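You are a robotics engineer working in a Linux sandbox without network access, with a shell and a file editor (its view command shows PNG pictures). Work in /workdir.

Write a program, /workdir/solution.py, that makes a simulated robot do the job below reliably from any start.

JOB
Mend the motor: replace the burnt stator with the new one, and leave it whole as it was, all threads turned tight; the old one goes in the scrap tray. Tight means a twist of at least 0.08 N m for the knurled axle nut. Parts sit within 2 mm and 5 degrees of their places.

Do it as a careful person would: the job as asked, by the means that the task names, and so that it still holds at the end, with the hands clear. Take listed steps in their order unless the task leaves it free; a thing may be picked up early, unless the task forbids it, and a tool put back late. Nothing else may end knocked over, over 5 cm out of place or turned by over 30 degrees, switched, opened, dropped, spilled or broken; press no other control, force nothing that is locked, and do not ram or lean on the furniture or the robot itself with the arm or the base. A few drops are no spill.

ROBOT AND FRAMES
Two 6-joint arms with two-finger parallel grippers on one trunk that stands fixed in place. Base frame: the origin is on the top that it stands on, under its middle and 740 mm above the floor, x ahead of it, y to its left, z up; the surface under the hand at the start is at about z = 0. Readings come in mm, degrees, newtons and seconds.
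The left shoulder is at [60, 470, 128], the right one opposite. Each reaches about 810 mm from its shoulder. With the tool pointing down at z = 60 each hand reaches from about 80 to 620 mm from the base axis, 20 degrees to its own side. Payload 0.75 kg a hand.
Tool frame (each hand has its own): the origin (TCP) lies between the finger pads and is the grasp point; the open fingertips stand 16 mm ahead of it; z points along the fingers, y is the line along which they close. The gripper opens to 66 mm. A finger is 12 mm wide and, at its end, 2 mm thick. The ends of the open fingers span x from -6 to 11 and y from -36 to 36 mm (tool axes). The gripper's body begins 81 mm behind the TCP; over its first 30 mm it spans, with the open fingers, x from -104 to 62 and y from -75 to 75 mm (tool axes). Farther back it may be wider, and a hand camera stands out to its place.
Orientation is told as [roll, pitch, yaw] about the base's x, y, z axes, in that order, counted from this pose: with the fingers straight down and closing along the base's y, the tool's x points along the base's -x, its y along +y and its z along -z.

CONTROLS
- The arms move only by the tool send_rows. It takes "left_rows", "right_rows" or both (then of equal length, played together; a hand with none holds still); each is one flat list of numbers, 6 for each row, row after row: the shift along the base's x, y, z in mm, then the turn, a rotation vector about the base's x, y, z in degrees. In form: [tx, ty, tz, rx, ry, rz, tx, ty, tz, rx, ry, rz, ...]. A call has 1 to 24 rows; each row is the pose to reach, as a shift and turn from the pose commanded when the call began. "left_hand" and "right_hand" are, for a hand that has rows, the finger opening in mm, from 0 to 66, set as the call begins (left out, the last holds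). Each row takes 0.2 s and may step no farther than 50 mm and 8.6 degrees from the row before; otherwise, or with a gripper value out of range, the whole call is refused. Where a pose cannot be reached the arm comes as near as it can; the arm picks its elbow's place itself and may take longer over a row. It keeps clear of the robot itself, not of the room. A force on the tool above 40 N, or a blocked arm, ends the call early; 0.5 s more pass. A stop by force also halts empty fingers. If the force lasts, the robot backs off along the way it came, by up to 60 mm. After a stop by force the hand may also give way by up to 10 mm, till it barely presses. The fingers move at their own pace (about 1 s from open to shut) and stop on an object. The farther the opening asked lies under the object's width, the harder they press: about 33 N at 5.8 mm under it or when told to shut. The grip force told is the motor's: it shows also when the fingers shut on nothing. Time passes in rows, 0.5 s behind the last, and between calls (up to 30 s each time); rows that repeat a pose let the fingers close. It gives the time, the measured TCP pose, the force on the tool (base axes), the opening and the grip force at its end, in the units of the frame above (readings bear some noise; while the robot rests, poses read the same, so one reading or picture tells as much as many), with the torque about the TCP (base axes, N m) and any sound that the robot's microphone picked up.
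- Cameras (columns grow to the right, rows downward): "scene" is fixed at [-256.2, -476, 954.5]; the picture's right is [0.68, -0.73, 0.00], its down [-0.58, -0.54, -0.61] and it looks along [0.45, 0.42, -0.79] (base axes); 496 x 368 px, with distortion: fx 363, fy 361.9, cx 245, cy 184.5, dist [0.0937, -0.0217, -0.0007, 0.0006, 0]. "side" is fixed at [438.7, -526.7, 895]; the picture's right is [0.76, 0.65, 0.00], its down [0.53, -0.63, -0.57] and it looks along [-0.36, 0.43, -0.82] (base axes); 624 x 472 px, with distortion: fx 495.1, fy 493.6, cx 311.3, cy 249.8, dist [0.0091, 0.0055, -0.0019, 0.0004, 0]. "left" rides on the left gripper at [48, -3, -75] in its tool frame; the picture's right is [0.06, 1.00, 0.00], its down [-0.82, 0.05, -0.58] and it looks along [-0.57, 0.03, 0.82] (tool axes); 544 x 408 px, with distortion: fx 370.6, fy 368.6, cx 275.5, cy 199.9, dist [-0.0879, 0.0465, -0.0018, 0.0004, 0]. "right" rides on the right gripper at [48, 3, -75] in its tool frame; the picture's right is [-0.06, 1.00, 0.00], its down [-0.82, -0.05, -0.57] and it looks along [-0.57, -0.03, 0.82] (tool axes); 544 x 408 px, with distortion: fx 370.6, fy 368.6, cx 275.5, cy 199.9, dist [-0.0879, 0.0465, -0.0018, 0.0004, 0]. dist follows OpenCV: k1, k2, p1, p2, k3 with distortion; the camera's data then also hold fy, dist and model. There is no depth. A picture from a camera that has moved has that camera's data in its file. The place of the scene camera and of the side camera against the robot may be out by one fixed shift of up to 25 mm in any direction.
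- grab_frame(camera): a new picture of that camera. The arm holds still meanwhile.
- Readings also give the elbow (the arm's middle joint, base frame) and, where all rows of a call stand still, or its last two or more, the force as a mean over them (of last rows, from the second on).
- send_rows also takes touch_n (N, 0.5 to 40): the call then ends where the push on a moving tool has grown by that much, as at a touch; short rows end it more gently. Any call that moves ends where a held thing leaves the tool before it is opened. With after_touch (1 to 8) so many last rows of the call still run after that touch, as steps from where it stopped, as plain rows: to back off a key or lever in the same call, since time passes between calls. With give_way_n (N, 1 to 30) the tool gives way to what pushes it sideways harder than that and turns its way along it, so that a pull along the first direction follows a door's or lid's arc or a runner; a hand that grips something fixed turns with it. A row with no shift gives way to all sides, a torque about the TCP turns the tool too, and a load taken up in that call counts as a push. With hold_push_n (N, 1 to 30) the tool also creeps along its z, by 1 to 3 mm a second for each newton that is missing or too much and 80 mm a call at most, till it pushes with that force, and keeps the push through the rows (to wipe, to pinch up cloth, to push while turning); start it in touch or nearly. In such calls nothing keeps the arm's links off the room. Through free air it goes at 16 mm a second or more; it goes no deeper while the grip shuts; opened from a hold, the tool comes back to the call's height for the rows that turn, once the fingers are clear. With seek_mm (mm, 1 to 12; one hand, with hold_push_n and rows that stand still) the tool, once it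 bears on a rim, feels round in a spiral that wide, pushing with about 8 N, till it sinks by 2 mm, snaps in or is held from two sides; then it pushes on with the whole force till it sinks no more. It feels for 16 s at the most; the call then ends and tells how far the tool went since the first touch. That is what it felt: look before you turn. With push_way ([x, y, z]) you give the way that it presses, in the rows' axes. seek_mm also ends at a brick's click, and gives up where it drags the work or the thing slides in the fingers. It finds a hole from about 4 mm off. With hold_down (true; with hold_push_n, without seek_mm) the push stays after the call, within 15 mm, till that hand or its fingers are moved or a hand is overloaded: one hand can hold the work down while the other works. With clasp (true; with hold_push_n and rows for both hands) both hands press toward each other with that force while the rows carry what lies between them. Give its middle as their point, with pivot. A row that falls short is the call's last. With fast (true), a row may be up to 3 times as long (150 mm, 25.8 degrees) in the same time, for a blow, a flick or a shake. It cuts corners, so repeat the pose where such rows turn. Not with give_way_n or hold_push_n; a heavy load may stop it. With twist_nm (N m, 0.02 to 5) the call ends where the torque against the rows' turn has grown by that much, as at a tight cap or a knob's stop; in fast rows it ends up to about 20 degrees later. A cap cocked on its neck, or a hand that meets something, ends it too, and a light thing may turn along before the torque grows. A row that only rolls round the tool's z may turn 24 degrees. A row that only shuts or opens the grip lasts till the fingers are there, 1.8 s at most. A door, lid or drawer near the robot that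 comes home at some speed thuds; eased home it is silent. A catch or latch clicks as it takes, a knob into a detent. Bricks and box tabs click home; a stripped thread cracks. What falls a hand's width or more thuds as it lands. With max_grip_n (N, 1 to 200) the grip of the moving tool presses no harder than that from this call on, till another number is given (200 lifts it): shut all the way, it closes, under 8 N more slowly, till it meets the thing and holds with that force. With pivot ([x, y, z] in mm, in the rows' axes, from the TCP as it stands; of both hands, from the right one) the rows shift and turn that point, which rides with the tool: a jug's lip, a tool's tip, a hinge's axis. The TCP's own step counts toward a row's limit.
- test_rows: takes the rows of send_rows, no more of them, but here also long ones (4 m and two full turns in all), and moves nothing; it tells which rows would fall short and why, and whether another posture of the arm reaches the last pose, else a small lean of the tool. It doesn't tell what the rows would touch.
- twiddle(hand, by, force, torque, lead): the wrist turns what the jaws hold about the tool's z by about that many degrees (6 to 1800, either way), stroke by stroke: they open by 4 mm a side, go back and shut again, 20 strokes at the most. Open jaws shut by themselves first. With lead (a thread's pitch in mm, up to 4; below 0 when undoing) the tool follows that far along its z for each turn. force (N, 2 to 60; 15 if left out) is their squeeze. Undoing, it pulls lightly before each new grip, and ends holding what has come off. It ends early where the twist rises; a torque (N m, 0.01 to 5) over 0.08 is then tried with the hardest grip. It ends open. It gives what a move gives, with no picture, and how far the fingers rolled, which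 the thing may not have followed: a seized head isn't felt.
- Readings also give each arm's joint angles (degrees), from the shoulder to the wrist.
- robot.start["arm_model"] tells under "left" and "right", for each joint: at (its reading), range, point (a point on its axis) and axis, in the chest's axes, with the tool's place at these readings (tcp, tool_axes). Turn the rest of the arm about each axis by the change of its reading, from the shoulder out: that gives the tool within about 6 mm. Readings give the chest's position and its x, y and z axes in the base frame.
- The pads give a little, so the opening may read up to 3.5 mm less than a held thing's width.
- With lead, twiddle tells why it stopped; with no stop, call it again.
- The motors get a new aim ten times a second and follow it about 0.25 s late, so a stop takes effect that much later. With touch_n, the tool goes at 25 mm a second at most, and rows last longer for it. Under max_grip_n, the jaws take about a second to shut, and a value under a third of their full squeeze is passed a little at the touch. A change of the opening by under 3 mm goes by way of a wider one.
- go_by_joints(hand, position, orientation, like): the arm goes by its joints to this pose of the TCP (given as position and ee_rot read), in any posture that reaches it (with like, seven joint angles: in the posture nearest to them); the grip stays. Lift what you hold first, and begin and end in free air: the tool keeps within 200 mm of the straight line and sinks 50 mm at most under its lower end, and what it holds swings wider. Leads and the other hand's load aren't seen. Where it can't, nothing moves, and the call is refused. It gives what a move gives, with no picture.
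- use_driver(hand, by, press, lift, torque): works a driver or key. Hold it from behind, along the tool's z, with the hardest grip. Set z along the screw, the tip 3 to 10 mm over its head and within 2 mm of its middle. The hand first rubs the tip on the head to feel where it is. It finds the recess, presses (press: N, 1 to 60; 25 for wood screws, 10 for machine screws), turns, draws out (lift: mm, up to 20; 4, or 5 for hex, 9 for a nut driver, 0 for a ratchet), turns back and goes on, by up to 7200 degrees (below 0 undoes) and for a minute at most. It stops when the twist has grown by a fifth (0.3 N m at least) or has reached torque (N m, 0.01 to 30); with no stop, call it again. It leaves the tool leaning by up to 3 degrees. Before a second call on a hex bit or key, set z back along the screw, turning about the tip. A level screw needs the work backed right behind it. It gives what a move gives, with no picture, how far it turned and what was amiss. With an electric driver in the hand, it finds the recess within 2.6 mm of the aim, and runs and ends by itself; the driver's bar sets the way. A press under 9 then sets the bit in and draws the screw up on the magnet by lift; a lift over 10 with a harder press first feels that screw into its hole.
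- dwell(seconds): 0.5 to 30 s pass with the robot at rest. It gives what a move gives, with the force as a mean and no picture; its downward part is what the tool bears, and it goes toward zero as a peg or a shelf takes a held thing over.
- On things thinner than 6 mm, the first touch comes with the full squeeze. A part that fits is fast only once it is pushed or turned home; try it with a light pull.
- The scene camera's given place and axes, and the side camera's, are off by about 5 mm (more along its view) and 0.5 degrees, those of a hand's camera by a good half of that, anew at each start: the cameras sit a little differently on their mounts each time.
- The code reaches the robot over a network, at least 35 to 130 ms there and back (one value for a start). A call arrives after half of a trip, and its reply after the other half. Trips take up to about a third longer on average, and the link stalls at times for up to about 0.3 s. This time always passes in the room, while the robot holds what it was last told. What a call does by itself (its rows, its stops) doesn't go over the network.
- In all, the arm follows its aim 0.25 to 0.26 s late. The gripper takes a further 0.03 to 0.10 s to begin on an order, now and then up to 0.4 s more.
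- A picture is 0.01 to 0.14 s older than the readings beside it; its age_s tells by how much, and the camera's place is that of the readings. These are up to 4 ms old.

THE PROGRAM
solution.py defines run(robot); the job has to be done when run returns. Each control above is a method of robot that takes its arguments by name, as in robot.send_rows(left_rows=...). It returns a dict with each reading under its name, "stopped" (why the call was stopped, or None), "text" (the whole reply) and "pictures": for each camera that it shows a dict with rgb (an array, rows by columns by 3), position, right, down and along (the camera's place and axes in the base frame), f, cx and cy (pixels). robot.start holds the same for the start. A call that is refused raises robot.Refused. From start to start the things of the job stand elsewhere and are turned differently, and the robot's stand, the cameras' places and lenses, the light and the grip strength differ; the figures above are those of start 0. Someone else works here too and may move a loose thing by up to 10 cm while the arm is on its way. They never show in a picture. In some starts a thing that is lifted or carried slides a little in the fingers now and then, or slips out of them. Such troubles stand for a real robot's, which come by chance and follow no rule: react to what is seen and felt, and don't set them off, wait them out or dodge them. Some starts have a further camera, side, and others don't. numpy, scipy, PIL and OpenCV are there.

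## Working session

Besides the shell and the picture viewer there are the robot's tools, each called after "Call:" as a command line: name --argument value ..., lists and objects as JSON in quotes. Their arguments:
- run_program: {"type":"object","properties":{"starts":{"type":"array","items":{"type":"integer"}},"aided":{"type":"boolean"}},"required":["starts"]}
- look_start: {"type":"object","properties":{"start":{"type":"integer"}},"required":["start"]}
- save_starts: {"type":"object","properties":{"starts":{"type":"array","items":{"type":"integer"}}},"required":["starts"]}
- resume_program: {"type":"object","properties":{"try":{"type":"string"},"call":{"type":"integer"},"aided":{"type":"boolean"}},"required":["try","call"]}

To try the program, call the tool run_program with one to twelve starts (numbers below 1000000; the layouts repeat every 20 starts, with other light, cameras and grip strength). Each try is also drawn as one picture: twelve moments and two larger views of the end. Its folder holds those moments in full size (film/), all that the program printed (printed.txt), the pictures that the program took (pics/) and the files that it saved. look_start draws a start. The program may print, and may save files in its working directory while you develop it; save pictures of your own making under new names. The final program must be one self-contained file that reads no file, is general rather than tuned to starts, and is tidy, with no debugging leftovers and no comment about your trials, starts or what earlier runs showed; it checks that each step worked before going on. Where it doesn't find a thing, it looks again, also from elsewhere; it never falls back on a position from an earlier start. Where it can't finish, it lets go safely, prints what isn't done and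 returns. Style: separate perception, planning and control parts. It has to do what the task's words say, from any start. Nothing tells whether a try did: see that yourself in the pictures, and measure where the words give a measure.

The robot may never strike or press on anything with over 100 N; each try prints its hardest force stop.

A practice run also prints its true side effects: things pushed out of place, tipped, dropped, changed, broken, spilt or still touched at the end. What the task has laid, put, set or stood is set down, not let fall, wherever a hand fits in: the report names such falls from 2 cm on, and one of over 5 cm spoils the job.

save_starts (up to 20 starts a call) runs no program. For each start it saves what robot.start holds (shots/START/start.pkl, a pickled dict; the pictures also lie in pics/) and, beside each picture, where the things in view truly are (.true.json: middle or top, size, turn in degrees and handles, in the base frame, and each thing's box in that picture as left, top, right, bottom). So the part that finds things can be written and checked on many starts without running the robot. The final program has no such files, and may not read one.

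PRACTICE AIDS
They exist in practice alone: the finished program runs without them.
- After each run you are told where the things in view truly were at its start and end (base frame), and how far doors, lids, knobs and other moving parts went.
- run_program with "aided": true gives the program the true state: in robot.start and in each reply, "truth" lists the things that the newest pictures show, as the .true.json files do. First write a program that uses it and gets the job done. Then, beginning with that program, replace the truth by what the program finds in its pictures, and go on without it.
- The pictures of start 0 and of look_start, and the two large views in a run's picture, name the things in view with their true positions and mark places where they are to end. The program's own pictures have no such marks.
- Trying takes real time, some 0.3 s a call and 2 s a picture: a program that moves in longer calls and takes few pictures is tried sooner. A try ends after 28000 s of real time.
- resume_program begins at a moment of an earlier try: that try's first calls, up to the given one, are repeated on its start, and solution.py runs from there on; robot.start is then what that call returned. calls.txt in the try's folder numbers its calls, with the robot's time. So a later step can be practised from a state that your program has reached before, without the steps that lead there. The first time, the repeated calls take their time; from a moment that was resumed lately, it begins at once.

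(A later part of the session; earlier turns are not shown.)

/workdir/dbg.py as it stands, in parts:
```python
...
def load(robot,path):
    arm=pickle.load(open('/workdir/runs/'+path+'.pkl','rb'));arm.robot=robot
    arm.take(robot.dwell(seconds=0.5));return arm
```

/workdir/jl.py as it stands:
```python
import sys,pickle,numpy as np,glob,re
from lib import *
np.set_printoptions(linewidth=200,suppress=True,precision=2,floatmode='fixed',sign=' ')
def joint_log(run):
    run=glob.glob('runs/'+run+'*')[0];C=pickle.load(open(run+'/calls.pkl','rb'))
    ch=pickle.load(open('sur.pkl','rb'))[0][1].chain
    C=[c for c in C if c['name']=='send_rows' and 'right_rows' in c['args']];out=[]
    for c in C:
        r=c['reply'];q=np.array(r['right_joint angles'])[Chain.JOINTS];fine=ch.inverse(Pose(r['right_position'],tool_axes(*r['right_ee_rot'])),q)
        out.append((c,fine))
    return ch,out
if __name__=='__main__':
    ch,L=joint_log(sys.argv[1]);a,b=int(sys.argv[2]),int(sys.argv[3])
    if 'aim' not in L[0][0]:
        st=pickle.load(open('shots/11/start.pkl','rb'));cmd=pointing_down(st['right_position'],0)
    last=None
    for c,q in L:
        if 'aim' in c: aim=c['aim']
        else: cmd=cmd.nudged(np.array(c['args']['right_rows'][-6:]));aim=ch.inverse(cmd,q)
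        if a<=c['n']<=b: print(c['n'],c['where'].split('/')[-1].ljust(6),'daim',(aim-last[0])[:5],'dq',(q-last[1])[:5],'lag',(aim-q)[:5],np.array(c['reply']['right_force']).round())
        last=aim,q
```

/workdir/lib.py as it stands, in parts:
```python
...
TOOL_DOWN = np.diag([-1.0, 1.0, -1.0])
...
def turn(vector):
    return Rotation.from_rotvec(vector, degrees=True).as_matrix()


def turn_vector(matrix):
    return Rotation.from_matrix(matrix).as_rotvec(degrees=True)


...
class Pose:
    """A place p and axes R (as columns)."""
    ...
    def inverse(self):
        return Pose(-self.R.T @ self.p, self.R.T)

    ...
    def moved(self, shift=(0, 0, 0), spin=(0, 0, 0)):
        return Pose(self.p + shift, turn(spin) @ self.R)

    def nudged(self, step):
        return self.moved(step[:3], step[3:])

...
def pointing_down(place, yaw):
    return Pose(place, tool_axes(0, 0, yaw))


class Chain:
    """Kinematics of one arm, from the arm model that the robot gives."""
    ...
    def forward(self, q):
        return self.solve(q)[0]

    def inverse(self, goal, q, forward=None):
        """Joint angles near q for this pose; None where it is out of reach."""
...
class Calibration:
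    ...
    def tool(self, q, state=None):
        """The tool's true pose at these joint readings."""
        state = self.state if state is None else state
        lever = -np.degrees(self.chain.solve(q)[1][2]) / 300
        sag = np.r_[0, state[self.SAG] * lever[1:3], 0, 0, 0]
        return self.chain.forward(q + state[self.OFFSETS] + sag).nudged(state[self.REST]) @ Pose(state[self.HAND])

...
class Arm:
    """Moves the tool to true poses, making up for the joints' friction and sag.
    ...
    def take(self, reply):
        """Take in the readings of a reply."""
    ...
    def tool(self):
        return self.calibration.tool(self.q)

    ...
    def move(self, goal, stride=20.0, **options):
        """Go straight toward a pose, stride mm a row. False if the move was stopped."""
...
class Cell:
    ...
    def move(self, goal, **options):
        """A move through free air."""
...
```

```bash
cd /workdir && cat runs/019*/o.txt
```

```text
zero       6.4 q [-0.02 -0.02  0.06 -0.00 -0.04] p [ 0.10 -0.10 -0.20] tau [-0.33  0.07  3.71 -0.04  2.56]
zero       7.2 q [-0.02 -0.03  0.09 -0.00 -0.05] p [ 0.10 -0.20 -0.20] tau [-0.33  0.02  3.32 -0.10  2.28]
zero       7.9 q [-0.02 -0.05  0.11 -0.00 -0.06] p [ 0.10 -0.30 -0.20] tau [ 0.07  0.40  3.53  0.06  2.24]
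dwell     13.5 q [-0.07 -0.20  0.25  0.01 -0.16] p [ 0.40 -0.70  0.10] tau [-0.13 -0.38  2.30 -0.03  1.78]
roll90    15.9 q [-1.23 -0.20 -0.79  2.25  1.92] p [ 0.50 -4.00  5.70] tau [-0.12 -1.18 -3.19 -0.03 -1.54]
zero      16.7 q [-1.24 -0.19 -0.83  2.25  1.96] p [ 0.60 -4.00  5.90] tau [-0.11 -1.36 -3.47 -0.05 -1.69]
zero      17.4 q [-1.25 -0.17 -0.88  2.25  1.99] p [ 0.70 -3.90  6.00] tau [-0.23 -1.26 -2.96 -0.11 -1.35]
roll90    19.8 q [-0.57  0.73 -2.88  0.47  4.41] p [ 2.00 -4.10  9.90] tau [ 0.17 -0.71 -3.28  0.04 -1.88]
zero      20.6 q [-0.56  0.75 -2.92  0.46  4.43] p [ 2.00 -4.00 10.00] tau [ 0.88 -0.22 -2.78  0.36 -1.81]
zero      21.3 q [-0.56  0.77 -2.95  0.46  4.44] p [ 2.00 -3.90 10.00] tau [ 0.06 -0.93 -2.93  0.01 -1.51]
roll-90   23.7 q [-1.26  0.83 -1.65  2.13  2.39] p [ 1.50 -1.30  2.80] tau [-0.65  0.69  3.10 -0.31  1.73]
zero      24.5 q [-1.26  0.81 -1.60  2.14  2.36] p [ 1.50 -1.40  2.70] tau [-0.10  0.63  3.05 -0.02  1.76]
zero      25.2 q [-1.27  0.79 -1.56  2.14  2.33] p [ 1.60 -1.50  2.60] tau [-0.36  0.74  2.69 -0.14  1.42]
roll-90   27.6 q [-0.69  0.02  0.40  0.58 -0.24] p [ 2.90 -1.00 -2.20] tau [ 0.22  0.22  4.00  0.05  2.69]
zero      28.3 q [-0.60 -0.04  0.50  0.58 -0.29] p [ 2.20 -1.20 -2.30] tau [-0.04  0.21  3.55 -0.09  2.35]
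zero      29.1 q [-0.60 -0.06  0.50  0.58 -0.27] p [ 2.20 -1.30 -2.20] tau [ 0.33  0.31  3.45  0.09  2.23]
roll180   31.4 q [-0.66  0.71 -2.82  0.47  4.38] p [ 2.60 -4.30  9.80] tau [ 0.26 -0.97 -3.86  0.06 -2.18]
zero      32.2 q [-0.65  0.66 -2.77  0.47  4.28] p [ 2.60 -4.20  9.90] tau [ 0.35 -0.73 -3.39  0.11 -1.96]
zero      33.0 q [-0.64  0.68 -2.82  0.47  4.31] p [ 2.50 -4.10 10.00] tau [-0.26 -0.68 -3.52 -0.19 -2.12]
roll-180  35.3 q [-0.43 -0.09  0.63  0.29 -0.50] p [ 2.00 -1.00 -2.60] tau [ 0.25 -0.67  1.88  0.07  1.89]
zero      36.1 q [-0.37 -0.13  0.65  0.19 -0.50] p [ 1.90 -1.10 -2.50] tau [ 0.49 -0.81  1.62  0.19  1.80]
zero      36.8 q [-0.37 -0.22  0.76  0.21 -0.62] p [ 1.80 -1.20 -2.40] tau [ 0.15 -0.96  1.51  0.00  1.77]
roll180   39.2 q [-0.58  0.50 -2.52  0.48  4.18] p [ 1.90 -4.90  9.70] tau [-0.16 -1.53 -4.28 -0.15 -2.20]
zero      40.0 q [-0.55  0.52 -2.56  0.46  4.21] p [ 1.80 -4.80  9.80] tau [ 0.12 -0.77 -3.74 -0.01 -2.20]
zero      40.8 q [-0.55  0.49 -2.54  0.47  4.12] p [ 1.80 -4.60  9.90] tau [ 0.04 -1.35 -3.69 -0.04 -1.87]
roll-180  43.1 q [-0.60 -0.02  0.29  0.39 -0.23] p [ 2.90 -0.70 -1.40] tau [ 0.31 -0.52  2.49  0.08  2.12]
zero      43.9 q [-0.61 -0.16  0.51  0.41 -0.40] p [ 2.90 -1.10 -1.50] tau [ 0.12  0.13  3.77  0.00  2.56]
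zero      44.6 q [-0.61 -0.18  0.54  0.41 -0.41] p [ 2.90 -1.20 -1.50] tau [-0.11  0.22  3.85 -0.10  2.58]
z2        45.4 q [-0.62 -0.20  0.57  0.41 -0.42] p [ 2.90 -1.30 -1.50] tau [ 0.46 -1.89 -0.40  0.15  0.95]
zero      46.1 q [-0.62 -0.21  0.52  0.41 -0.36] p [ 2.90 -1.30 -1.20] tau [-0.04 -1.70 -0.16 -0.07  1.03]
z2        46.9 q [-0.59 -0.23  0.14  0.39  0.13] p [ 2.70 -1.60  0.90] tau [ 0.04 -1.98 -1.75  0.01 -0.02]
zero      47.7 q [-0.59 -0.30  0.20  0.41  0.05] p [ 2.70 -1.60  1.10] tau [ 0.26 -1.84 -0.62  0.06  0.66]
z2        48.4 q [-0.60 -0.32 -0.07  0.39  0.44] p [ 2.70 -2.00  2.70] tau [ 0.14 -1.86 -1.71  0.02 -0.04]
zero      49.2 q [-0.60 -0.32 -0.13  0.39  0.50] p [ 2.70 -2.00  3.00] tau [ 0.10 -2.43 -1.98 -0.03  0.05]
z2        50.0 q [-0.60 -0.36 -0.19  0.38  0.70] p [ 2.70 -2.50  3.60] tau [ 0.22 -2.10 -1.48  0.05  0.23]
zero      50.8 q [-0.58 -0.35 -0.32  0.38  0.82] p [ 2.60 -2.40  4.20] tau [ 0.02 -1.87 -1.30  0.00  0.26]
z2        51.5 q [-0.57 -0.33 -0.74  0.38  1.21] p [ 2.50 -2.20  6.20] tau [ 0.08 -2.21 -1.58  0.01  0.22]
zero      52.3 q [-0.57 -0.40 -0.71  0.39  1.16] p [ 2.50 -2.20  6.60] tau [-0.19 -2.08 -1.52 -0.15  0.22]
z2        53.1 q [-0.53 -0.39 -1.24  0.31  1.56] p [ 2.60 -1.70  9.30] tau [ 0.24 -2.33 -2.02  0.09 -0.06]
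zero      53.8 q [-0.54 -0.42 -1.27  0.32  1.53] p [ 2.60 -1.50  9.70] tau [ 0.34 -1.67 -1.44  0.17  0.01]
z-2       54.6 q [-0.45 -0.41 -1.33  0.33  1.47] p [ 2.00 -1.00  9.90] tau [ 0.00  0.03  1.81 -0.04  1.16]
zero      55.3 q [-0.42 -0.41 -1.34  0.33  1.49] p [ 1.80 -1.00 10.00] tau [ 0.17 -0.59  1.26  0.06  1.06]
z-2       56.1 q [-0.34 -0.42 -1.34  0.37  1.19] p [  1.20   0.10  10.00] tau [ 0.46  0.35  2.95  0.18  1.86]
zero      56.8 q [-0.33 -0.44 -1.31  0.37  1.18] p [  1.10   0.00  10.00] tau [ 0.38  0.67  2.83  0.10  1.56]
z-2       57.6 q [-0.33 -0.47 -0.88  0.37  0.79] p [ 1.10 -0.20  8.00] tau [ 0.27  0.41  3.31  0.10  2.10]
zero      58.4 q [-0.33 -0.49 -0.82  0.37  0.75] p [ 1.10 -0.30  7.80] tau [ 0.18  0.64  3.38  0.04  1.99]
z-2       59.1 q [-0.33 -0.54 -0.55  0.37  0.53] p [ 1.00 -0.60  6.80] tau [-0.17  0.54  3.18 -0.13  1.90]
zero      59.9 q [-0.35 -0.53 -0.42  0.37  0.38] p [ 1.20 -0.60  6.00] tau [-0.22  0.73  3.42 -0.15  1.98]
z-2       60.6 q [-0.31 -0.57 -0.12  0.37  0.12] p [ 0.90 -0.80  4.70] tau [ 0.28  0.50  3.53  0.06  2.18]
zero      61.4 q [-0.32 -0.58  0.00  0.37  0.02] p [ 0.90 -0.90  4.20] tau [-0.12  0.91  3.78 -0.09  2.13]
z-2       62.1 q [-0.36 -0.56  0.22  0.37 -0.22] p [ 1.20 -0.90  2.90] tau [-0.07  0.85  3.80 -0.06  2.19]
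zero      62.9 q [-0.31 -0.59  0.33  0.27 -0.32] p [ 1.20 -1.00  2.50] tau [ 0.17  0.47  3.29  0.02  1.99]
```

```bash
cd /workdir && ls runs/015_start20 runs/018_start31 runs/017_start31; python3 - <<'E'
import pickle,numpy as np,glob
from lib import *
np.set_printoptions(linewidth=200,suppress=True,precision=3)
for s in (0,3,11,14):
    st=pickle.load(open('shots/%d/start.pkl'%s,'rb'))
    m=st['arm_model']['right']
    chest = Pose(st["chest position"], np.array(st["chest axes"], float).T)
    ch=Chain(m,chest)
    print(s,st['right_position'],st['right_ee_rot'],st['right_joint angles'],'j6 in tool',ch.axes[5]@ch.tool.R,'tool',ch.tool.p,turn_vector(ch.tool.R@TOOL_DOWN.T))
print(m)
E
```

```text
runs/015_start20:
calls.txt
film
film.png
pics
printed.txt
solution.py
survey.pkl

runs/017_start31:
calls.pkl
calls.txt
film
film.png
log.pkl
pics
printed.txt
solution.py
states.pkl

runs/018_start31:
calls.pkl
calls.txt
film
film.png
log.pkl
pics
printed.txt
solution.py
states.pkl
0 [318.5, -351.3, 325.7] [-0.2, 0.1, 0.0] [24.8, -11.3, 0.0, 83.5, -0.1, 108.0, 24.7] j6 in tool [0.001 0.    1.   ] tool [ 318.4 -351.3  326. ] [-0.212  0.132  0.046]
3 [307.8, -447.1, 288.1] [-0.2, 0.3, -0.3] [5.4, -19.6, 0.0, 98.6, -0.2, 101.4, 5.6] j6 in tool [0.001 0.    1.   ] tool [ 307.9 -446.9  287.6] [-0.198  0.344 -0.281]
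11 [275.9, -404.4, 288.0] [-0.1, 0.3, 0.1] [16.8, -23.9, 0.0, 102.1, 0.0, 102.1, 16.8] j6 in tool [0.001 0.    1.   ] tool [ 275.962 -404.39   288.   ] [-0.069  0.286  0.057]
14 [288.3, -303.2, 341.2] [-0.2, 0.5, 0.1] [36.1, -10.4, 0.0, 79.5, 0.1, 111.5, 36.0] j6 in tool [0.001 0.    1.   ] tool [ 288.321 -303.185  341.3  ] [-0.241  0.458  0.097]
{'at': [36.11, -10.43, 0.0, 79.49, 0.11, 111.49, 36.03], 'range': [[-175.0, 175.0], [-104.0, 70.0], [0.0, 0.0], [2.0, 178.0], [-175.0, 175.0], [-105.0, 126.0], [-175.0, 175.0]], 'point': [[60.0, -470.0, -48.0], [60.0, -470.0, 0.0], [60.0, -470.0, 0.0], [63.4, -467.5, 305.9], [214.4, -357.4, 377.3], [289.8, -302.4, 413.1], [288.9, -302.8, 308.3]], 'axis': [[0.0, 0.0, 1.0], [-0.5893, 0.8079, 0.0], [0.0, 0.0, 0.0], [-0.5893, 0.8079, 0.0], [0.7545, 0.5504, 0.3573], [-0.5899, 0.8075, 0.0018], [-0.0088, -0.0042, -1.0]], 'slides': [False, False, False, False, False, False, False], 'tcp': [288.1, -303.2, 213.3], 'tool_axes': [[-1.0, -0.0013, 0.008], [-0.0013, 1.0, -0.0042], [-0.008, -0.0042, -1.0]]}
```

```bash
cd /workdir && cat > t17.py <<'E'
from jl import *
ch,L=joint_log('018')
cmd=pointing_down([0,0,0],0);P=[]
for c,q in L: cmd=cmd.nudged(np.array(c['args']['right_rows'][-6:]));P.append(cmd)
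off=np.mean([ch.forward(q).p-p.p for (c,q),p in zip(L,P)],0);print(off)
last=None
for (c,q),p in zip(L,P):
    aim=ch.inverse(p.moved(off),q)
    if last is not None and (c['n']<48 or 'around_nut/roll' in c['where'] or 'around_nut/grip' in c['where']): print(c['n'],c['where'].split('/')[-1].ljust(6),'q6 %4.0f'%q[5],'daim',(aim-last[0])[:5],'dq',(q-last[1])[:5],'lag',(aim-q),np.array(c['reply']['right_force']).round())
    last=aim,q
E
python3 t17.py
```

```text
[ 265.86 -325.01  344.41]
2 move   q6  -80 daim [-35.82   1.81   6.09   0.22  -7.92] dq [-35.86   0.98   6.88   0.69  -7.40] lag [-0.31 -0.31  1.64 -0.39 -2.22 -0.64] [-9.00  0.00 -6.00]
3 move   q6  -80 daim [ 0.36 -2.23  1.01 -0.67 -0.37] dq [-0.09 -0.35  0.02 -0.47 -0.51] lag [ 0.14 -2.19  2.63 -0.59 -2.08 -0.08] [ 10.00   0.00   7.00]
5 move   q6  -63 daim [ 37.51 -13.19  10.50  -0.22   2.85] dq [ 37.21 -13.48  10.44  -0.50   2.46] lag [ 0.44 -1.89  2.68 -0.31 -1.68  0.11] [ 7.00  4.00  7.00]
6 move   q6  -63 daim [ 0.18  2.24 -0.01  0.43 -0.04] dq [ 0.56  0.58  0.05  0.38  0.08] lag [ 0.06 -0.23  2.61 -0.26 -1.80 -0.01] [ 1.00 -1.00  2.00]
8 move   q6    1 daim [53.64 -3.57  1.36 -0.40  0.91] dq [53.59 -3.61  2.48 -0.48  0.79] lag [ 0.11 -0.20  1.49 -0.18 -1.67 -0.07] [ 0.00 -6.00 -6.00]
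9 move   q6    1 daim [-0.93  0.05 -0.17  0.45  0.35] dq [ 0.06  0.35 -0.45  0.21  0.09] lag [-0.87 -0.50  1.77  0.06 -1.42 -1.00] [-2.00 -6.00 -9.00]
11 move   q6    7 daim [ -3.05  21.23 -14.45   0.22  -6.91] dq [ -3.74  20.60 -14.31   0.23  -6.00] lag [-0.18  0.13  1.62  0.04 -2.33  0.24] [-1.00 -8.00 -6.00]
12 move   q6    8 daim [ 0.85  0.24 -0.05 -0.01 -0.29] dq [ 0.55  0.56 -0.32 -0.10 -0.23] lag [ 0.12 -0.18  1.89  0.13 -2.39  0.16] [  1.00 -10.00  -6.00]
14 move   q6  -45 daim [-33.47   5.66  -6.03   0.05   0.64] dq [-32.92   6.23  -6.24   0.55   0.09] lag [-0.43 -0.75  2.10 -0.38 -1.84 -0.47] [-7.00 -7.00 -8.00]
15 move   q6  -45 daim [ 0.01 -2.22  1.00 -0.50  0.30] dq [-0.34 -0.32  0.23 -0.29  0.23] lag [-0.07 -2.65  2.87 -0.59 -1.78  0.29] [  7.00  11.00   6.00]
17 move   q6   -7 daim [ 28.28  11.00   4.07   2.03 -14.90] dq [ 27.77   8.26   6.12   1.56 -15.02] lag [ 0.44  0.10  0.81 -0.12 -1.66  0.53] [ -1.00 -11.00  -3.00]
18 move   q6   -6 daim [ 0.32  0.18 -0.70  0.02  0.48] dq [ 0.49  0.23 -0.73  0.03  0.19] lag [ 0.27  0.05  0.84 -0.12 -1.37  0.11] [ -1.00 -11.00  -6.00]
20 move   q6  -61 daim [-4.06  9.34 -5.81 -0.55 -3.41] dq [-3.70  9.44 -5.99 -0.33 -2.89] lag [-0.09 -0.05  1.02 -0.34 -1.89 -0.19] [ -2.00 -10.00  -2.00]
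21 move   q6  -61 daim [-0.20  0.42  3.30  0.45 -2.84] dq [-0.26  0.21  2.75  0.33 -2.80] lag [-0.03  0.15  1.57 -0.22 -1.93 -0.05] [-1.00  2.00  5.00]
23 move   q6  -61 daim [ 0.00 -2.63 -3.42 -0.00  3.41] dq [-0.14  0.05 -3.52  0.17  3.60] lag [ 0.11 -2.52  1.66 -0.40 -2.13  0.09] [ 0.00  2.00 -6.00]
24 move   q6   48 daim [ 9.06 -1.89  3.08 -0.36 -1.42] dq [ 9.02 -2.16  2.78 -0.89 -1.73] lag [ 0.14 -2.25  1.96  0.14 -1.82  0.21] [ 1.00 10.00 -0.00]
25 move   q6   48 daim [-0.30  2.67  2.44  0.72 -2.72] dq [-0.03  0.39  2.34  0.59 -2.48] lag [-0.13  0.03  2.06  0.26 -2.07 -0.41] [-1.00  2.00  5.00]
27 move   q6   75 daim [-3.23  5.58 -8.56  0.07  2.62] dq [-2.64  5.56 -7.32 -0.16  1.98] lag [-0.72  0.05  0.82  0.49 -1.42 -0.40] [ -2.00 -14.00  -4.00]
29 move   q6   75 daim [ 0.00 -2.59 -2.56 -0.01  2.95] dq [-0.18  0.04 -2.89  0.09  2.88] lag [-0.53 -2.58  1.15  0.39 -1.35 -0.40] [ 0.00  1.00 -6.00]
30 move   q6  -81 daim [-2.38  2.28 -0.54  0.13  0.30] dq [-2.79  0.10 -0.99  0.78  1.02] lag [-0.12 -0.40  1.60 -0.25 -2.07 -0.41] [ -3.00 -13.00  -3.00]
31 move   q6  -87 daim [-0.09  0.02 -0.04 -0.00  0.03] dq [-0.26  0.14 -0.26  0.10  0.19] lag [ 0.06 -0.52  1.82 -0.35 -2.23 -0.35] [-1.00 -4.00  2.00]
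32 move   q6  -87 daim [ 0.79  0.33  3.38 -0.84 -3.60] dq [ 0.62  0.05  3.13 -0.61 -3.46] lag [ 0.23 -0.23  2.08 -0.58 -2.37  0.10] [ 1.00  2.00  4.00]
34 move   q6   -6 daim [ 1.12 -3.83 -1.30 -0.27  2.54] dq [ 1.16 -1.65 -0.56 -0.73  1.67] lag [ 0.19 -2.41  1.34 -0.11 -1.50  0.24] [ 0.00  0.00 -7.00]
35 move   q6   -6 daim [-0.30  2.60  3.30  0.48 -2.50] dq [-0.06  0.17  3.01  0.33 -2.45] lag [-0.06  0.03  1.64  0.04 -1.55 -0.22] [-0.00 -0.00  4.00]
37 move   q6   -7 daim [ 0.40  1.93 -1.93  0.14 -0.81] dq [ 0.01  1.88 -0.94  0.28 -0.69] lag [ 0.34  0.08  0.65 -0.11 -1.67 -0.06] [ -1.00 -12.00  -2.00]
38 grip   q6   -7 daim [ 0.00  0.00 -0.00 -0.00  0.00] dq [ 0.07  0.08 -0.13  0.03 -0.25] lag [ 0.27 -0.01  0.78 -0.14 -1.42  0.09] [ -1.00 -10.00  -2.00]
40 move   q6   -6 daim [ 0.14  0.50  2.50 -0.50 -2.35] dq [ 0.16  0.29  1.82 -0.30 -2.17] lag [ 0.25  0.21  1.45 -0.34 -1.60  0.16] [ 1.00  2.00  4.00]
41 move   q6   -6 daim [-0.30  0.32  0.95  0.45 -1.22] dq [-0.00  0.29  0.86  0.31 -1.10] lag [-0.05  0.23  1.55 -0.20 -1.72 -0.02] [ 1.00  1.00  4.00]
42 move   q6   -6 daim [-0.09  0.17  0.57 -0.45 -0.69] dq [-0.02  0.19  0.76 -0.31 -0.88] lag [-0.12  0.21  1.37 -0.34 -1.53  0.43] [ 1.00  1.00  5.00]
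43 move   q6   -6 daim [-0.07  0.13  0.39  0.45 -0.52] dq [-0.02  0.17  0.38  0.09 -0.45] lag [-0.17  0.17  1.38  0.02 -1.60  0.26] [ 0.00  2.00  5.00]
44 grip   q6   -6 daim [ 0.00  0.00 -0.00 -0.00  0.00] dq [-0.13  0.02  0.08  0.31 -0.07] lag [-0.04  0.15  1.30 -0.29 -1.54  0.26] [-1.00 -2.00  2.00]
45 roll   q6   84 daim [ 0.02  0.00 -0.01 -0.00  0.00] dq [ 0.05  0.27  0.01 -0.72  0.22] lag [-0.06 -0.11  1.29  0.44 -1.75  0.23] [ -1.00 -14.00  -3.00]
46 settle q6   84 daim [ 0.03 -0.48 -1.48  0.04  0.94] dq [-0.02  0.02 -1.04  0.03  0.72] lag [-0.02 -0.61  0.86  0.45 -1.53 -0.24] [ 0.00 -1.00  0.00]
47 settle q6   84 daim [-0.00 -0.16  0.13  0.45  0.36] dq [ 0.01 -0.02 -0.15  0.28  0.39] lag [-0.02 -0.76  1.13  0.62 -1.56 -0.57] [-1.00 -8.00 -3.00]
51 grip   q6  -97 daim [-0.13 -0.00  0.00  0.16 -0.00] dq [-0.05 -0.07 -0.23  0.57  0.59] lag [ 0.18 -0.73  1.46 -0.24 -2.20  0.14] [ -1.00 -11.00  -4.00]
52 roll   q6   83 daim [-0.03 -0.03  0.04  0.58  0.23] dq [ 0.18  0.03 -0.14  0.04 -0.28] lag [-0.03 -0.79  1.64  0.29 -1.70  0.55] [ 0.00 -1.00 -0.00]
60 grip   q6  -97 daim [ 0.00  0.00  0.00  0.57 -0.00] dq [-0.09  0.05 -0.09  0.26  0.39] lag [-0.08 -0.82  1.62 -0.17 -2.25 -0.10] [-2.00 -4.00 -2.00]
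61 roll   q6   83 daim [ 0.02 -0.03  0.04  0.26  0.21] dq [-0.05 -0.04  0.40 -0.20 -0.40] lag [-0.01 -0.81  1.26  0.30 -1.64  0.17] [-0.00 -5.00 -3.00]
66 grip   q6  -97 daim [-0.15 -0.00  0.00  0.11 -0.00] dq [ 0.01  0.03 -0.02  0.28  0.23] lag [ 0.14 -0.94  1.42 -0.18 -2.08 -0.12] [-1.00 -6.00 -3.00]
67 roll   q6   83 daim [ 0.02 -0.03  0.04  0.28  0.22] dq [ 0.23  0.01  0.07 -0.18 -0.31] lag [-0.07 -0.98  1.38  0.28 -1.55  0.41] [ 0.00  6.00  2.00]
71 grip   q6  -96 daim [ 0.00  0.00  0.00  0.22 -0.00] dq [-0.06 -0.02 -0.14  0.48  0.42] lag [ 0.12 -1.95  1.36 -0.39 -2.09  0.03] [-1.00  1.00 -4.00]
72 roll   q6   84 daim [ 0.02 -0.03  0.04  0.48  0.17] dq [ 0.27 -0.04  0.18 -0.20 -0.27] lag [-0.13 -1.93  1.22  0.29 -1.65 -0.24] [ 1.00  6.00 -2.00]
78 grip   q6  -97 daim [-0.16 -0.00  0.00  0.36 -0.00] dq [-0.05 -0.07  0.10  0.24  0.52] lag [-0.05 -1.09  1.22 -0.15 -1.94 -0.27] [-2.00 -2.00 -3.00]
79 roll   q6   83 daim [-0.03 -0.03  0.04  0.25  0.40] dq [ 0.00 -0.05  0.13 -0.30 -0.20] lag [-0.08 -1.06  1.12  0.40 -1.35  0.20] [ 1.00  6.00  0.00]
87 grip   q6  -97 daim [ 0.00 -0.00  0.00  0.59  0.12] dq [ 0.00 -0.03 -0.06  0.26  0.54] lag [-0.13 -1.02  1.34 -0.05 -1.99 -0.01] [-1.00 -7.00 -4.00]
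88 roll   q6   83 daim [ 0.02 -0.03  0.04  0.26  0.53] dq [ 0.01 -0.01  0.07 -0.24  0.13] lag [-0.12 -1.04  1.31  0.44 -1.59  0.21] [-1.00 -3.00 -2.00]
93 grip   q6  -96 daim [-0.18 -0.00  0.00  0.25 -0.00] dq [ 0.02  0.04 -0.14  0.28  0.33] lag [-0.01 -0.98  1.63 -0.14 -2.27 -0.20] [ 1.00 -8.00 -4.00]
94 roll   q6   84 daim [ 0.02 -0.03  0.04  0.28 -0.01] dq [ 0.16  0.01  0.28 -0.07 -0.59] lag [-0.14 -1.01  1.39  0.22 -1.70  0.05] [ 0.00 -1.00 -1.00]
100 grip   q6  -96 daim [-0.21 -0.00  0.00  0.29 -0.00] dq [ 0.00 -0.00 -0.07  0.26  0.52] lag [ 0.01 -1.01  1.32 -0.12 -2.08  0.10] [ 0.00 -2.00 -3.00]
101 roll   q6   83 daim [ 0.02 -0.03  0.04  0.26  0.38] dq [ 0.14 -0.02  0.20 -0.21 -0.18] lag [-0.11 -1.02  1.17  0.36 -1.52  0.11] [ 1.00  2.00 -1.00]
105 grip   q6  -96 daim [ 0.00 -0.00  0.00  0.37  0.43] dq [ 0.01  0.12 -0.42  0.36  0.77] lag [ 0.05 -1.26  1.98 -0.26 -2.58  0.11] [-2.00 -8.00 -4.00]
106 roll   q6   84 daim [ 0.02 -0.03 -0.08  0.36  0.75] dq [ 0.25 -0.11  0.88 -0.24 -0.50] lag [-0.17 -1.18  1.01  0.33 -1.33  0.02] [ 0.00  2.00 -2.00]
110 grip   q6  -97 daim [ 0.00 -0.00  0.00  0.60  0.11] dq [-0.11 -0.01 -0.65  0.06  0.19] lag [ 0.05 -1.11  1.33  0.01 -2.01  0.26] [-0.00 -7.00 -4.00]
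111 roll   q6   83 daim [ 0.02 -0.03  0.04  0.06  0.17] dq [ 0.16 -0.00 -0.04 -0.29 -0.19] lag [-0.09 -1.13  1.42  0.35 -1.65  0.38] [-0.00 -2.00 -2.00]
116 grip   q6  -97 daim [-0.11 -0.00  0.00  0.29 -0.00] dq [-0.03 -0.03  0.04  0.37  0.36] lag [ 0.12 -0.99  1.48 -0.31 -2.08  0.28] [-1.00 -4.00 -2.00]
117 roll   q6   83 daim [-0.01 -0.03  0.04  0.38  0.25] dq [ 0.17 -0.01  0.32 -0.21 -0.33] lag [-0.06 -1.00  1.20  0.27 -1.50  0.30] [ 0.00  2.00 -1.00]
122 grip   q6  -97 daim [ 0.00 -0.00  0.00  0.37  0.13] dq [-0.03  0.01 -0.47  0.35  0.12] lag [ 0.04 -1.06  1.53 -0.29 -2.35  0.14] [-1.00 -8.00 -4.00]
123 roll   q6   83 daim [ 0.02 -0.03  0.04  0.35  0.11] dq [ 0.03 -0.01  0.09 -0.35 -0.62] lag [ 0.03 -1.07  1.48  0.42 -1.62  0.38] [ 2.00  6.00  1.00]
127 grip   q6  -97 daim [-0.10 -0.00  0.00  0.47  0.15] dq [-0.01 -0.01 -0.02  0.29  0.18] lag [ 0.10 -0.93  1.47 -0.23 -2.07  0.20] [-1.00 -5.00 -3.00]
128 roll   q6   83 daim [ 0.01 -0.03  0.04  0.30  0.16] dq [ 0.17 -0.04  0.52 -0.21 -0.51] lag [-0.06 -0.91  0.99  0.27 -1.40  0.34] [ 0.00 -5.00 -3.00]
132 grip   q6  -96 daim [ 0.00 -0.00  0.00  0.47  0.32] dq [-0.03 -0.08  0.09  0.30  0.15] lag [ 0.08 -0.94  1.48 -0.24 -2.05  0.07] [-1.00 -6.00 -3.00]
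133 roll   q6   83 daim [ 0.02 -0.03  0.04  0.31  0.13] dq [ 0.29  0.03  0.38 -0.29 -0.53] lag [-0.19 -0.99  1.14  0.36 -1.38  0.07] [ 1.00  1.00 -0.00]
```

```bash
cd /workdir && cat > solution.py <<'E'
import sys; sys.path.insert(0,'/workdir')
import numpy as np,lib
from lib import *
np.set_printoptions(linewidth=200,suppress=True,precision=2,floatmode='fixed',sign=' ')
def run(robot):
    a=Arm(robot,'right');out=[str(robot.start['right_ee_rot'])]
    a.move(pointing_down([110,-90,260],0));a.move(pointing_down([110,-90,230],0),stride=6)
    q0=a.q.copy();p0=a.reading.p.copy();cmd=a.chain.forward(a.aim)
    def show(tag,r):
        a.take(r)
        out.append('%-8s q %s p %s F %s T %s'%(tag,(a.q-q0)[:5],a.reading.p-p0,a.force.round(),np.array(r['right_torque'])))
    def send(tag,row,n=1): show(tag,robot.send_rows(right_rows=[float(x) for k in range(n) for x in np.array(row)*min((k+1)/max(n-3,1),1)]))
    send('zero',[0]*6,4)
    for ang in(-90,-90,90,90,-90,-90,90,90):
        send('roll%d'%ang,np.r_[0,0,0,cmd.R[:,2]*ang],8)
    open('o.txt','w').write('\n'.join(out)+'\n')
E
```

```text
(no output)
```

Call:
run_program --starts '[31,32,33]' --aided true

```text
start 31: the program ran to its end; ended at 24 s after 11 calls; force stops 0; side effects: none; picture: runs/020_start31/film.png
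truly, at the start (base frame, mm): new stator middle [195.0, -160.0, 10.0], turned -29.0 degrees; purple motor bell middle [108.0, -20.0, 80.0], turned -90.0 degrees; long white propeller middle [108.0, -20.0, 98.0], turned -90.0 degrees; red thrust bearing middle [108.0, -20.0, 107.0], turned -90.0 degrees; knurled axle nut middle [108.0, -20.0, 124.0], turned -90.0 degrees; scrap tray top [73.0, -202.0, 4.0], turned 26.0 degrees; duct tape middle [483.0, 410.0, 24.0], turned -60.0 degrees; scrap tray middle [73.0, -202.0, 12.0], turned 26.0 degrees; leaflet middle [416.0, -23.0, 133.0], turned -82.0 degrees; ruler middle [513.0, -430.0, 2.0], turned -84.0 degrees
truly, at the end (base frame, mm): new stator middle [195.0, -160.0, 10.0], turned -29.0 degrees; purple motor bell middle [108.0, -20.0, 80.0], turned -90.0 degrees; long white propeller middle [108.0, -20.0, 98.0], turned -90.0 degrees; red thrust bearing middle [108.0, -20.0, 107.0], turned -90.0 degrees; knurled axle nut middle [108.0, -20.0, 124.0], turned -90.0 degrees; burnt stator middle [108.0, -20.0, 76.0], turned -90.0 degrees; scrap tray top [73.0, -202.0, 4.0], turned 26.0 degrees; scrap tray middle [73.0, -202.0, 12.0], turned 26.0 degrees; leaflet middle [416.0, -23.0, 133.0], turned -82.0 degrees; duct tape middle [483.0, 410.0, 24.0], turned -60.0 degrees

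start 32: the program ran to its end; ended at 24 s after 11 calls; force stops 0; side effects: none; picture: runs/020_start32/film.png
truly, at the start (base frame, mm): new stator middle [87.0, -179.0, 10.0], turned 132.0 degrees; purple motor bell middle [158.0, 30.0, 80.0], turned -90.0 degrees; long white propeller middle [158.0, 30.0, 98.0], turned -90.0 degrees; red thrust bearing middle [158.0, 30.0, 107.0], turned -90.0 degrees; knurled axle nut middle [158.0, 30.0, 124.0], turned -90.0 degrees; scrap tray top [223.0, -194.0, 4.0], turned 72.0 degrees; duct tape middle [533.0, 460.0, 24.0], turned -60.0 degrees; scrap tray middle [223.0, -194.0, 12.0], turned 72.0 degrees; ruler middle [563.0, -380.0, 2.0], turned -84.0 degrees; leaflet middle [408.0, 115.0, 133.0], turned -92.0 degrees
truly, at the end (base frame, mm): new stator middle [87.0, -179.0, 10.0], turned 132.0 degrees; purple motor bell middle [158.0, 30.0, 80.0], turned -90.0 degrees; long white propeller middle [158.0, 30.0, 98.0], turned -90.0 degrees; red thrust bearing middle [158.0, 30.0, 107.0], turned -90.0 degrees; knurled axle nut middle [158.0, 30.0, 124.0], turned -90.0 degrees; burnt stator middle [158.0, 30.0, 76.0], turned -90.0 degrees; scrap tray top [223.0, -194.0, 4.0], turned 72.0 degrees; scrap tray middle [223.0, -194.0, 12.0], turned 72.0 degrees; duct tape middle [533.0, 460.0, 24.0], turned -60.0 degrees; leaflet middle [408.0, 115.0, 133.0], turned -92.0 degrees

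start 33: the program ran to its end; ended at 24 s after 11 calls; force stops 0; side effects: none; picture: runs/020_start33/film.png
truly, at the start (base frame, mm): new stator middle [113.0, -200.0, 10.0], turned -174.0 degrees; purple motor bell middle [158.0, 30.0, 80.0], turned -90.0 degrees; long white propeller middle [158.0, 30.0, 98.0], turned -90.0 degrees; red thrust bearing middle [158.0, 30.0, 107.0], turned -90.0 degrees; knurled axle nut middle [158.0, 30.0, 124.0], turned -90.0 degrees; scrap tray top [225.0, -221.0, 4.0], turned 174.0 degrees; scrap tray middle [225.0, -221.0, 12.0], turned 174.0 degrees; duct tape middle [533.0, 460.0, 24.0], turned -60.0 degrees; ruler middle [563.0, -380.0, 2.0], turned -84.0 degrees
truly, at the end (base frame, mm): new stator middle [113.0, -200.0, 10.0], turned -174.0 degrees; purple motor bell middle [158.0, 30.0, 80.0], turned -90.0 degrees; long white propeller middle [158.0, 30.0, 98.0], turned -90.0 degrees; red thrust bearing middle [158.0, 30.0, 107.0], turned -90.0 degrees; knurled axle nut middle [158.0, 30.0, 124.0], turned -90.0 degrees; burnt stator middle [158.0, 30.0, 76.0], turned -90.0 degrees; scrap tray top [225.0, -221.0, 4.0], turned 174.0 degrees; scrap tray middle [225.0, -221.0, 12.0], turned 174.0 degrees; duct tape middle [533.0, 460.0, 24.0], turned -60.0 degrees; leaflet middle [445.0, 66.0, 133.0], turned -85.0 degrees
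```

```bash
cd /workdir && cat runs/020*/o.txt
```

```text
[-0.3, 0.3, 0.0]
zero     q [-0.03 -0.10  0.15  0.01 -0.15] p [ 0.10 -0.20 -0.10] F [  1.00  13.00   5.00] T [-0.29 -0.02  0.03]
roll-90  q [-0.43 -0.31  0.34  0.69 -0.30] p [ 0.40 -0.70  0.30] F [  1.00  12.00   5.00] T [-0.10 -0.05 -0.02]
roll-90  q [-0.64 -0.34  0.31  0.86  0.45] p [ 0.90 -3.30  0.70] F [ 0.00  3.00 -1.00] T [-0.09 -0.07 -0.02]
roll90   q [-0.62 -0.39  0.45  0.79 -0.30] p [ 1.30 -1.30  0.30] F [  2.00  13.00   5.00] T [-0.28  0.10  0.04]
roll90   q [-0.44 -0.48  0.59  0.22 -0.29] p [ 1.90 -2.10  0.10] F [ 2.00  8.00  2.00] T [-0.06  0.06  0.03]
roll-90  q [-0.70 -0.52  0.59  0.79 -0.32] p [ 1.70 -2.00  0.40] F [ 0.00  8.00  0.00] T [ 0.08 -0.07 -0.03]
roll-90  q [-0.70 -0.55  0.46  0.88  0.31] p [ 1.10 -3.70  1.30] F [-1.00 -2.00 -4.00] T [ 0.07 -0.09 -0.03]
roll90   q [-0.72 -0.59  0.49  0.62 -0.37] p [ 2.50 -1.70  1.40] F [ 2.00  8.00  1.00] T [ 0.13  0.06  0.00]
roll90   q [-0.30 -0.60  0.49  0.04 -0.18] p [ 1.60 -2.30  1.50] F [ 2.00  5.00  0.00] T [-0.09  0.09  0.04]
[-0.3, 0.4, 0.1]
zero     q [-0.02 -0.09  0.21  0.01 -0.22] p [ 0.10 -0.10 -0.50] F [  2.00  15.00   4.00] T [-0.27 -0.02 -0.04]
roll-90  q [-0.29 -0.45  0.57  0.62 -0.60] p [-0.40 -0.50  0.00] F [-0.00 12.00  4.00] T [-0.17 -0.08 -0.03]
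roll-90  q [-0.49 -0.53  0.61  0.81 -0.07] p [-0.10 -2.80  0.40] F [ 0.00  0.00 -3.00] T [ 0.01 -0.10 -0.03]
roll90   q [-0.49 -0.56  0.53  0.61 -0.44] p [ 0.90 -1.30  1.00] F [ 1.00  5.00 -2.00] T [ 0.15  0.06  0.01]
roll90   q [-0.28 -0.57  0.61  0.09 -0.74] p [ 1.50 -0.70  0.60] F [ 2.00  8.00  2.00] T [ 0.21 -0.01  0.03]
roll-90  q [-0.35 -0.62  0.62  0.60 -0.38] p [-0.10 -1.80  0.90] F [-0.00  6.00  1.00] T [-0.05 -0.08 -0.02]
roll-90  q [-0.41 -0.72  0.60  0.54 -0.11] p [ 0.30 -3.00  1.70] F [-1.00 -4.00 -6.00] T [ 0.27 -0.01  0.02]
roll90   q [-0.43 -0.76  0.59  0.53 -0.42] p [ 0.70 -1.90  2.00] F [ 1.00  6.00  0.00] T [ 0.13  0.06  0.04]
roll90   q [-0.31 -0.82  0.72  0.29 -0.57] p [ 0.80 -2.00  1.70] F [ 1.00  4.00 -0.00] T [ 0.06  0.06  0.01]
[-0.2, 0.4, 0.0]
zero     q [-0.01 -0.06  0.09 -0.00 -0.04] p [ 0.00 -0.30 -0.10] F [  1.00  14.00   6.00] T [-0.31  0.02 -0.01]
roll-90  q [-0.34 -0.18  0.33  0.58 -0.33] p [ 0.10 -0.20 -0.50] F [  2.00  12.00   6.00] T [-0.33  0.02 -0.02]
roll-90  q [-0.28 -0.19  0.35  0.59  0.01] p [-0.60 -1.50 -0.60] F [ 0.00  2.00 -2.00] T [-0.34 -0.03 -0.02]
roll90   q [-0.38 -0.33  0.46  0.58 -0.31] p [ 0.30 -1.00 -0.20] F [ 1.00  7.00  1.00] T [-0.23  0.00  0.04]
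roll90   q [-0.23 -0.37  0.48  0.25 -0.47] p [ 0.60 -0.70  0.00] F [  2.00  10.00   4.00] T [-0.31  0.15  0.03]
roll-90  q [-0.23 -0.42  0.51  0.61 -0.47] p [-0.80 -0.60  0.10] F [ 1.00  4.00 -1.00] T [ 0.25 -0.07 -0.02]
roll-90  q [-0.35 -0.41  0.38  0.83 -0.06] p [-1.00 -1.70  0.80] F [-1.00 -4.00 -6.00] T [ 0.34 -0.12 -0.02]
roll90   q [-0.32 -0.39  0.24  0.58 -0.02] p [-0.20 -1.30  1.40] F [-0.00 -1.00 -5.00] T [ 0.12 -0.06  0.03]
roll90   q [-0.10 -0.45  0.29  0.15 -0.22] p [ 0.00 -1.00  1.50] F [ 1.00  4.00  0.00] T [-0.08 -0.02  0.06]
```

```bash
cd /workdir && cat > solution.py <<'E'
import sys; sys.path.insert(0,'/workdir')
import numpy as np,lib
from lib import *
np.set_printoptions(linewidth=200,suppress=True,precision=2,floatmode='fixed',sign=' ')
def run(robot):
    a=Arm(robot,'right');out=[str(robot.start['right_ee_rot'])]
    a.move(pointing_down([110,-90,260],0));a.move(pointing_down([110,-90,230],0),stride=6)
    robot.dwell(seconds=15)
    q0=a.q.copy();p0=a.reading.p.copy();cmd=a.chain.forward(a.aim)
    def send(row,n=1):
        a.take(robot.send_rows(right_rows=[float(x) for k in range(n) for x in np.array(row)*min((k+1)/max(n-3,1),1)]));return np.r_[a.q[:5],a.force[1:],a.reading.p]
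    for d in((0,0),(0.35,-0.4),(0.7,-0.8)):
        z=turn([*d,0])@cmd.R[:,2];R=[]
        for k in range(2):
            for ang in(-90,-90,90,90): R.append(send(np.r_[0,0,0,z*ang],7))
        R=np.array(R)
        out.append('%s 180-0: %s'%(d,(R[[1,5]]-R[[3,7]]).mean(0)))
    open('o.txt','w').write('\n'.join(out)+'\n')
E
```

```text
(no output)
```

Call:
run_program --starts '[20,33]' --aided true

```text
start 20: the program ran to its end; ended at 70 s after 27 calls; force stops 0; side effects: none; picture: runs/021_start20/film.png
truly, at the start (base frame, mm): new stator middle [68.0, -278.0, 10.0], turned 81.0 degrees; purple motor bell middle [108.0, -20.0, 80.0], turned -90.0 degrees; long white propeller middle [108.0, -20.0, 98.0], turned -90.0 degrees; red thrust bearing middle [108.0, -20.0, 107.0], turned -90.0 degrees; knurled axle nut middle [108.0, -20.0, 124.0], turned -90.0 degrees; scrap tray top [199.0, -360.0, 4.0], turned -73.0 degrees; scrap tray middle [199.0, -360.0, 12.0], turned -73.0 degrees; duct tape middle [483.0, 410.0, 24.0], turned -60.0 degrees; ruler middle [513.0, -430.0, 2.0], turned -84.0 degrees; leaflet middle [403.0, -42.0, 133.0], turned -93.0 degrees
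truly, at the end (base frame, mm): new stator middle [68.0, -278.0, 10.0], turned 81.0 degrees; purple motor bell middle [108.0, -20.0, 80.0], turned -90.0 degrees; long white propeller middle [108.0, -20.0, 98.0], turned -90.0 degrees; red thrust bearing middle [108.0, -20.0, 107.0], turned -90.0 degrees; knurled axle nut middle [108.0, -20.0, 124.0], turned -90.0 degrees; burnt stator middle [108.0, -20.0, 76.0], turned -90.0 degrees; scrap tray top [199.0, -360.0, 4.0], turned -73.0 degrees; leaflet middle [403.0, -42.0, 133.0], turned -93.0 degrees; scrap tray middle [199.0, -360.0, 12.0], turned -73.0 degrees; duct tape middle [483.0, 410.0, 24.0], turned -60.0 degrees

start 33: the program ran to its end; ended at 68 s after 27 calls; force stops 0; side effects: none; picture: runs/021_start33/film.png
truly, at the start (base frame, mm): new stator middle [113.0, -200.0, 10.0], turned -174.0 degrees; purple motor bell middle [158.0, 30.0, 80.0], turned -90.0 degrees; long white propeller middle [158.0, 30.0, 98.0], turned -90.0 degrees; red thrust bearing middle [158.0, 30.0, 107.0], turned -90.0 degrees; knurled axle nut middle [158.0, 30.0, 124.0], turned -90.0 degrees; scrap tray top [225.0, -221.0, 4.0], turned 174.0 degrees; scrap tray middle [225.0, -221.0, 12.0], turned 174.0 degrees; duct tape middle [533.0, 460.0, 24.0], turned -60.0 degrees; ruler middle [563.0, -380.0, 2.0], turned -84.0 degrees
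truly, at the end (base frame, mm): new stator middle [113.0, -200.0, 10.0], turned -174.0 degrees; purple motor bell middle [158.0, 30.0, 80.0], turned -90.0 degrees; long white propeller middle [158.0, 30.0, 98.0], turned -90.0 degrees; red thrust bearing middle [158.0, 30.0, 107.0], turned -90.0 degrees; knurled axle nut middle [158.0, 30.0, 124.0], turned -90.0 degrees; burnt stator middle [158.0, 30.0, 76.0], turned -90.0 degrees; scrap tray top [225.0, -221.0, 4.0], turned 174.0 degrees; scrap tray middle [225.0, -221.0, 12.0], turned 174.0 degrees; duct tape middle [533.0, 460.0, 24.0], turned -60.0 degrees; leaflet middle [445.0, 66.0, 133.0], turned -85.0 degrees
```

```bash
cd /workdir && cat runs/021*/o.txt
```

```text
[-0.2, 0.2, 0.1]
(0, 0) 180-0: [-0.31  0.11 -0.19  0.68  0.37 -4.05 -1.85 -0.50 -0.45  0.25]
(0.35, -0.4) 180-0: [-0.02  0.10 -0.11  0.17 -0.11  2.35  0.95 -0.55  0.95 -0.05]
(0.7, -0.8) 180-0: [ 0.23  0.10  0.80 -0.77 -1.55 18.30  9.10  1.35  2.65 -4.85]
[-0.2, 0.4, 0.0]
(0, 0) 180-0: [-0.34  0.06  0.01  0.66  0.37 -7.55 -4.65 -0.40 -1.20 -0.45]
(0.35, -0.4) 180-0: [-0.05  0.05 -0.04 -0.12 -0.17  7.30  5.45  0.65  0.75 -0.10]
(0.7, -0.8) 180-0: [ 0.48  0.06  0.15 -0.96 -0.98 14.05  8.05  0.30  3.00 -1.10]
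```

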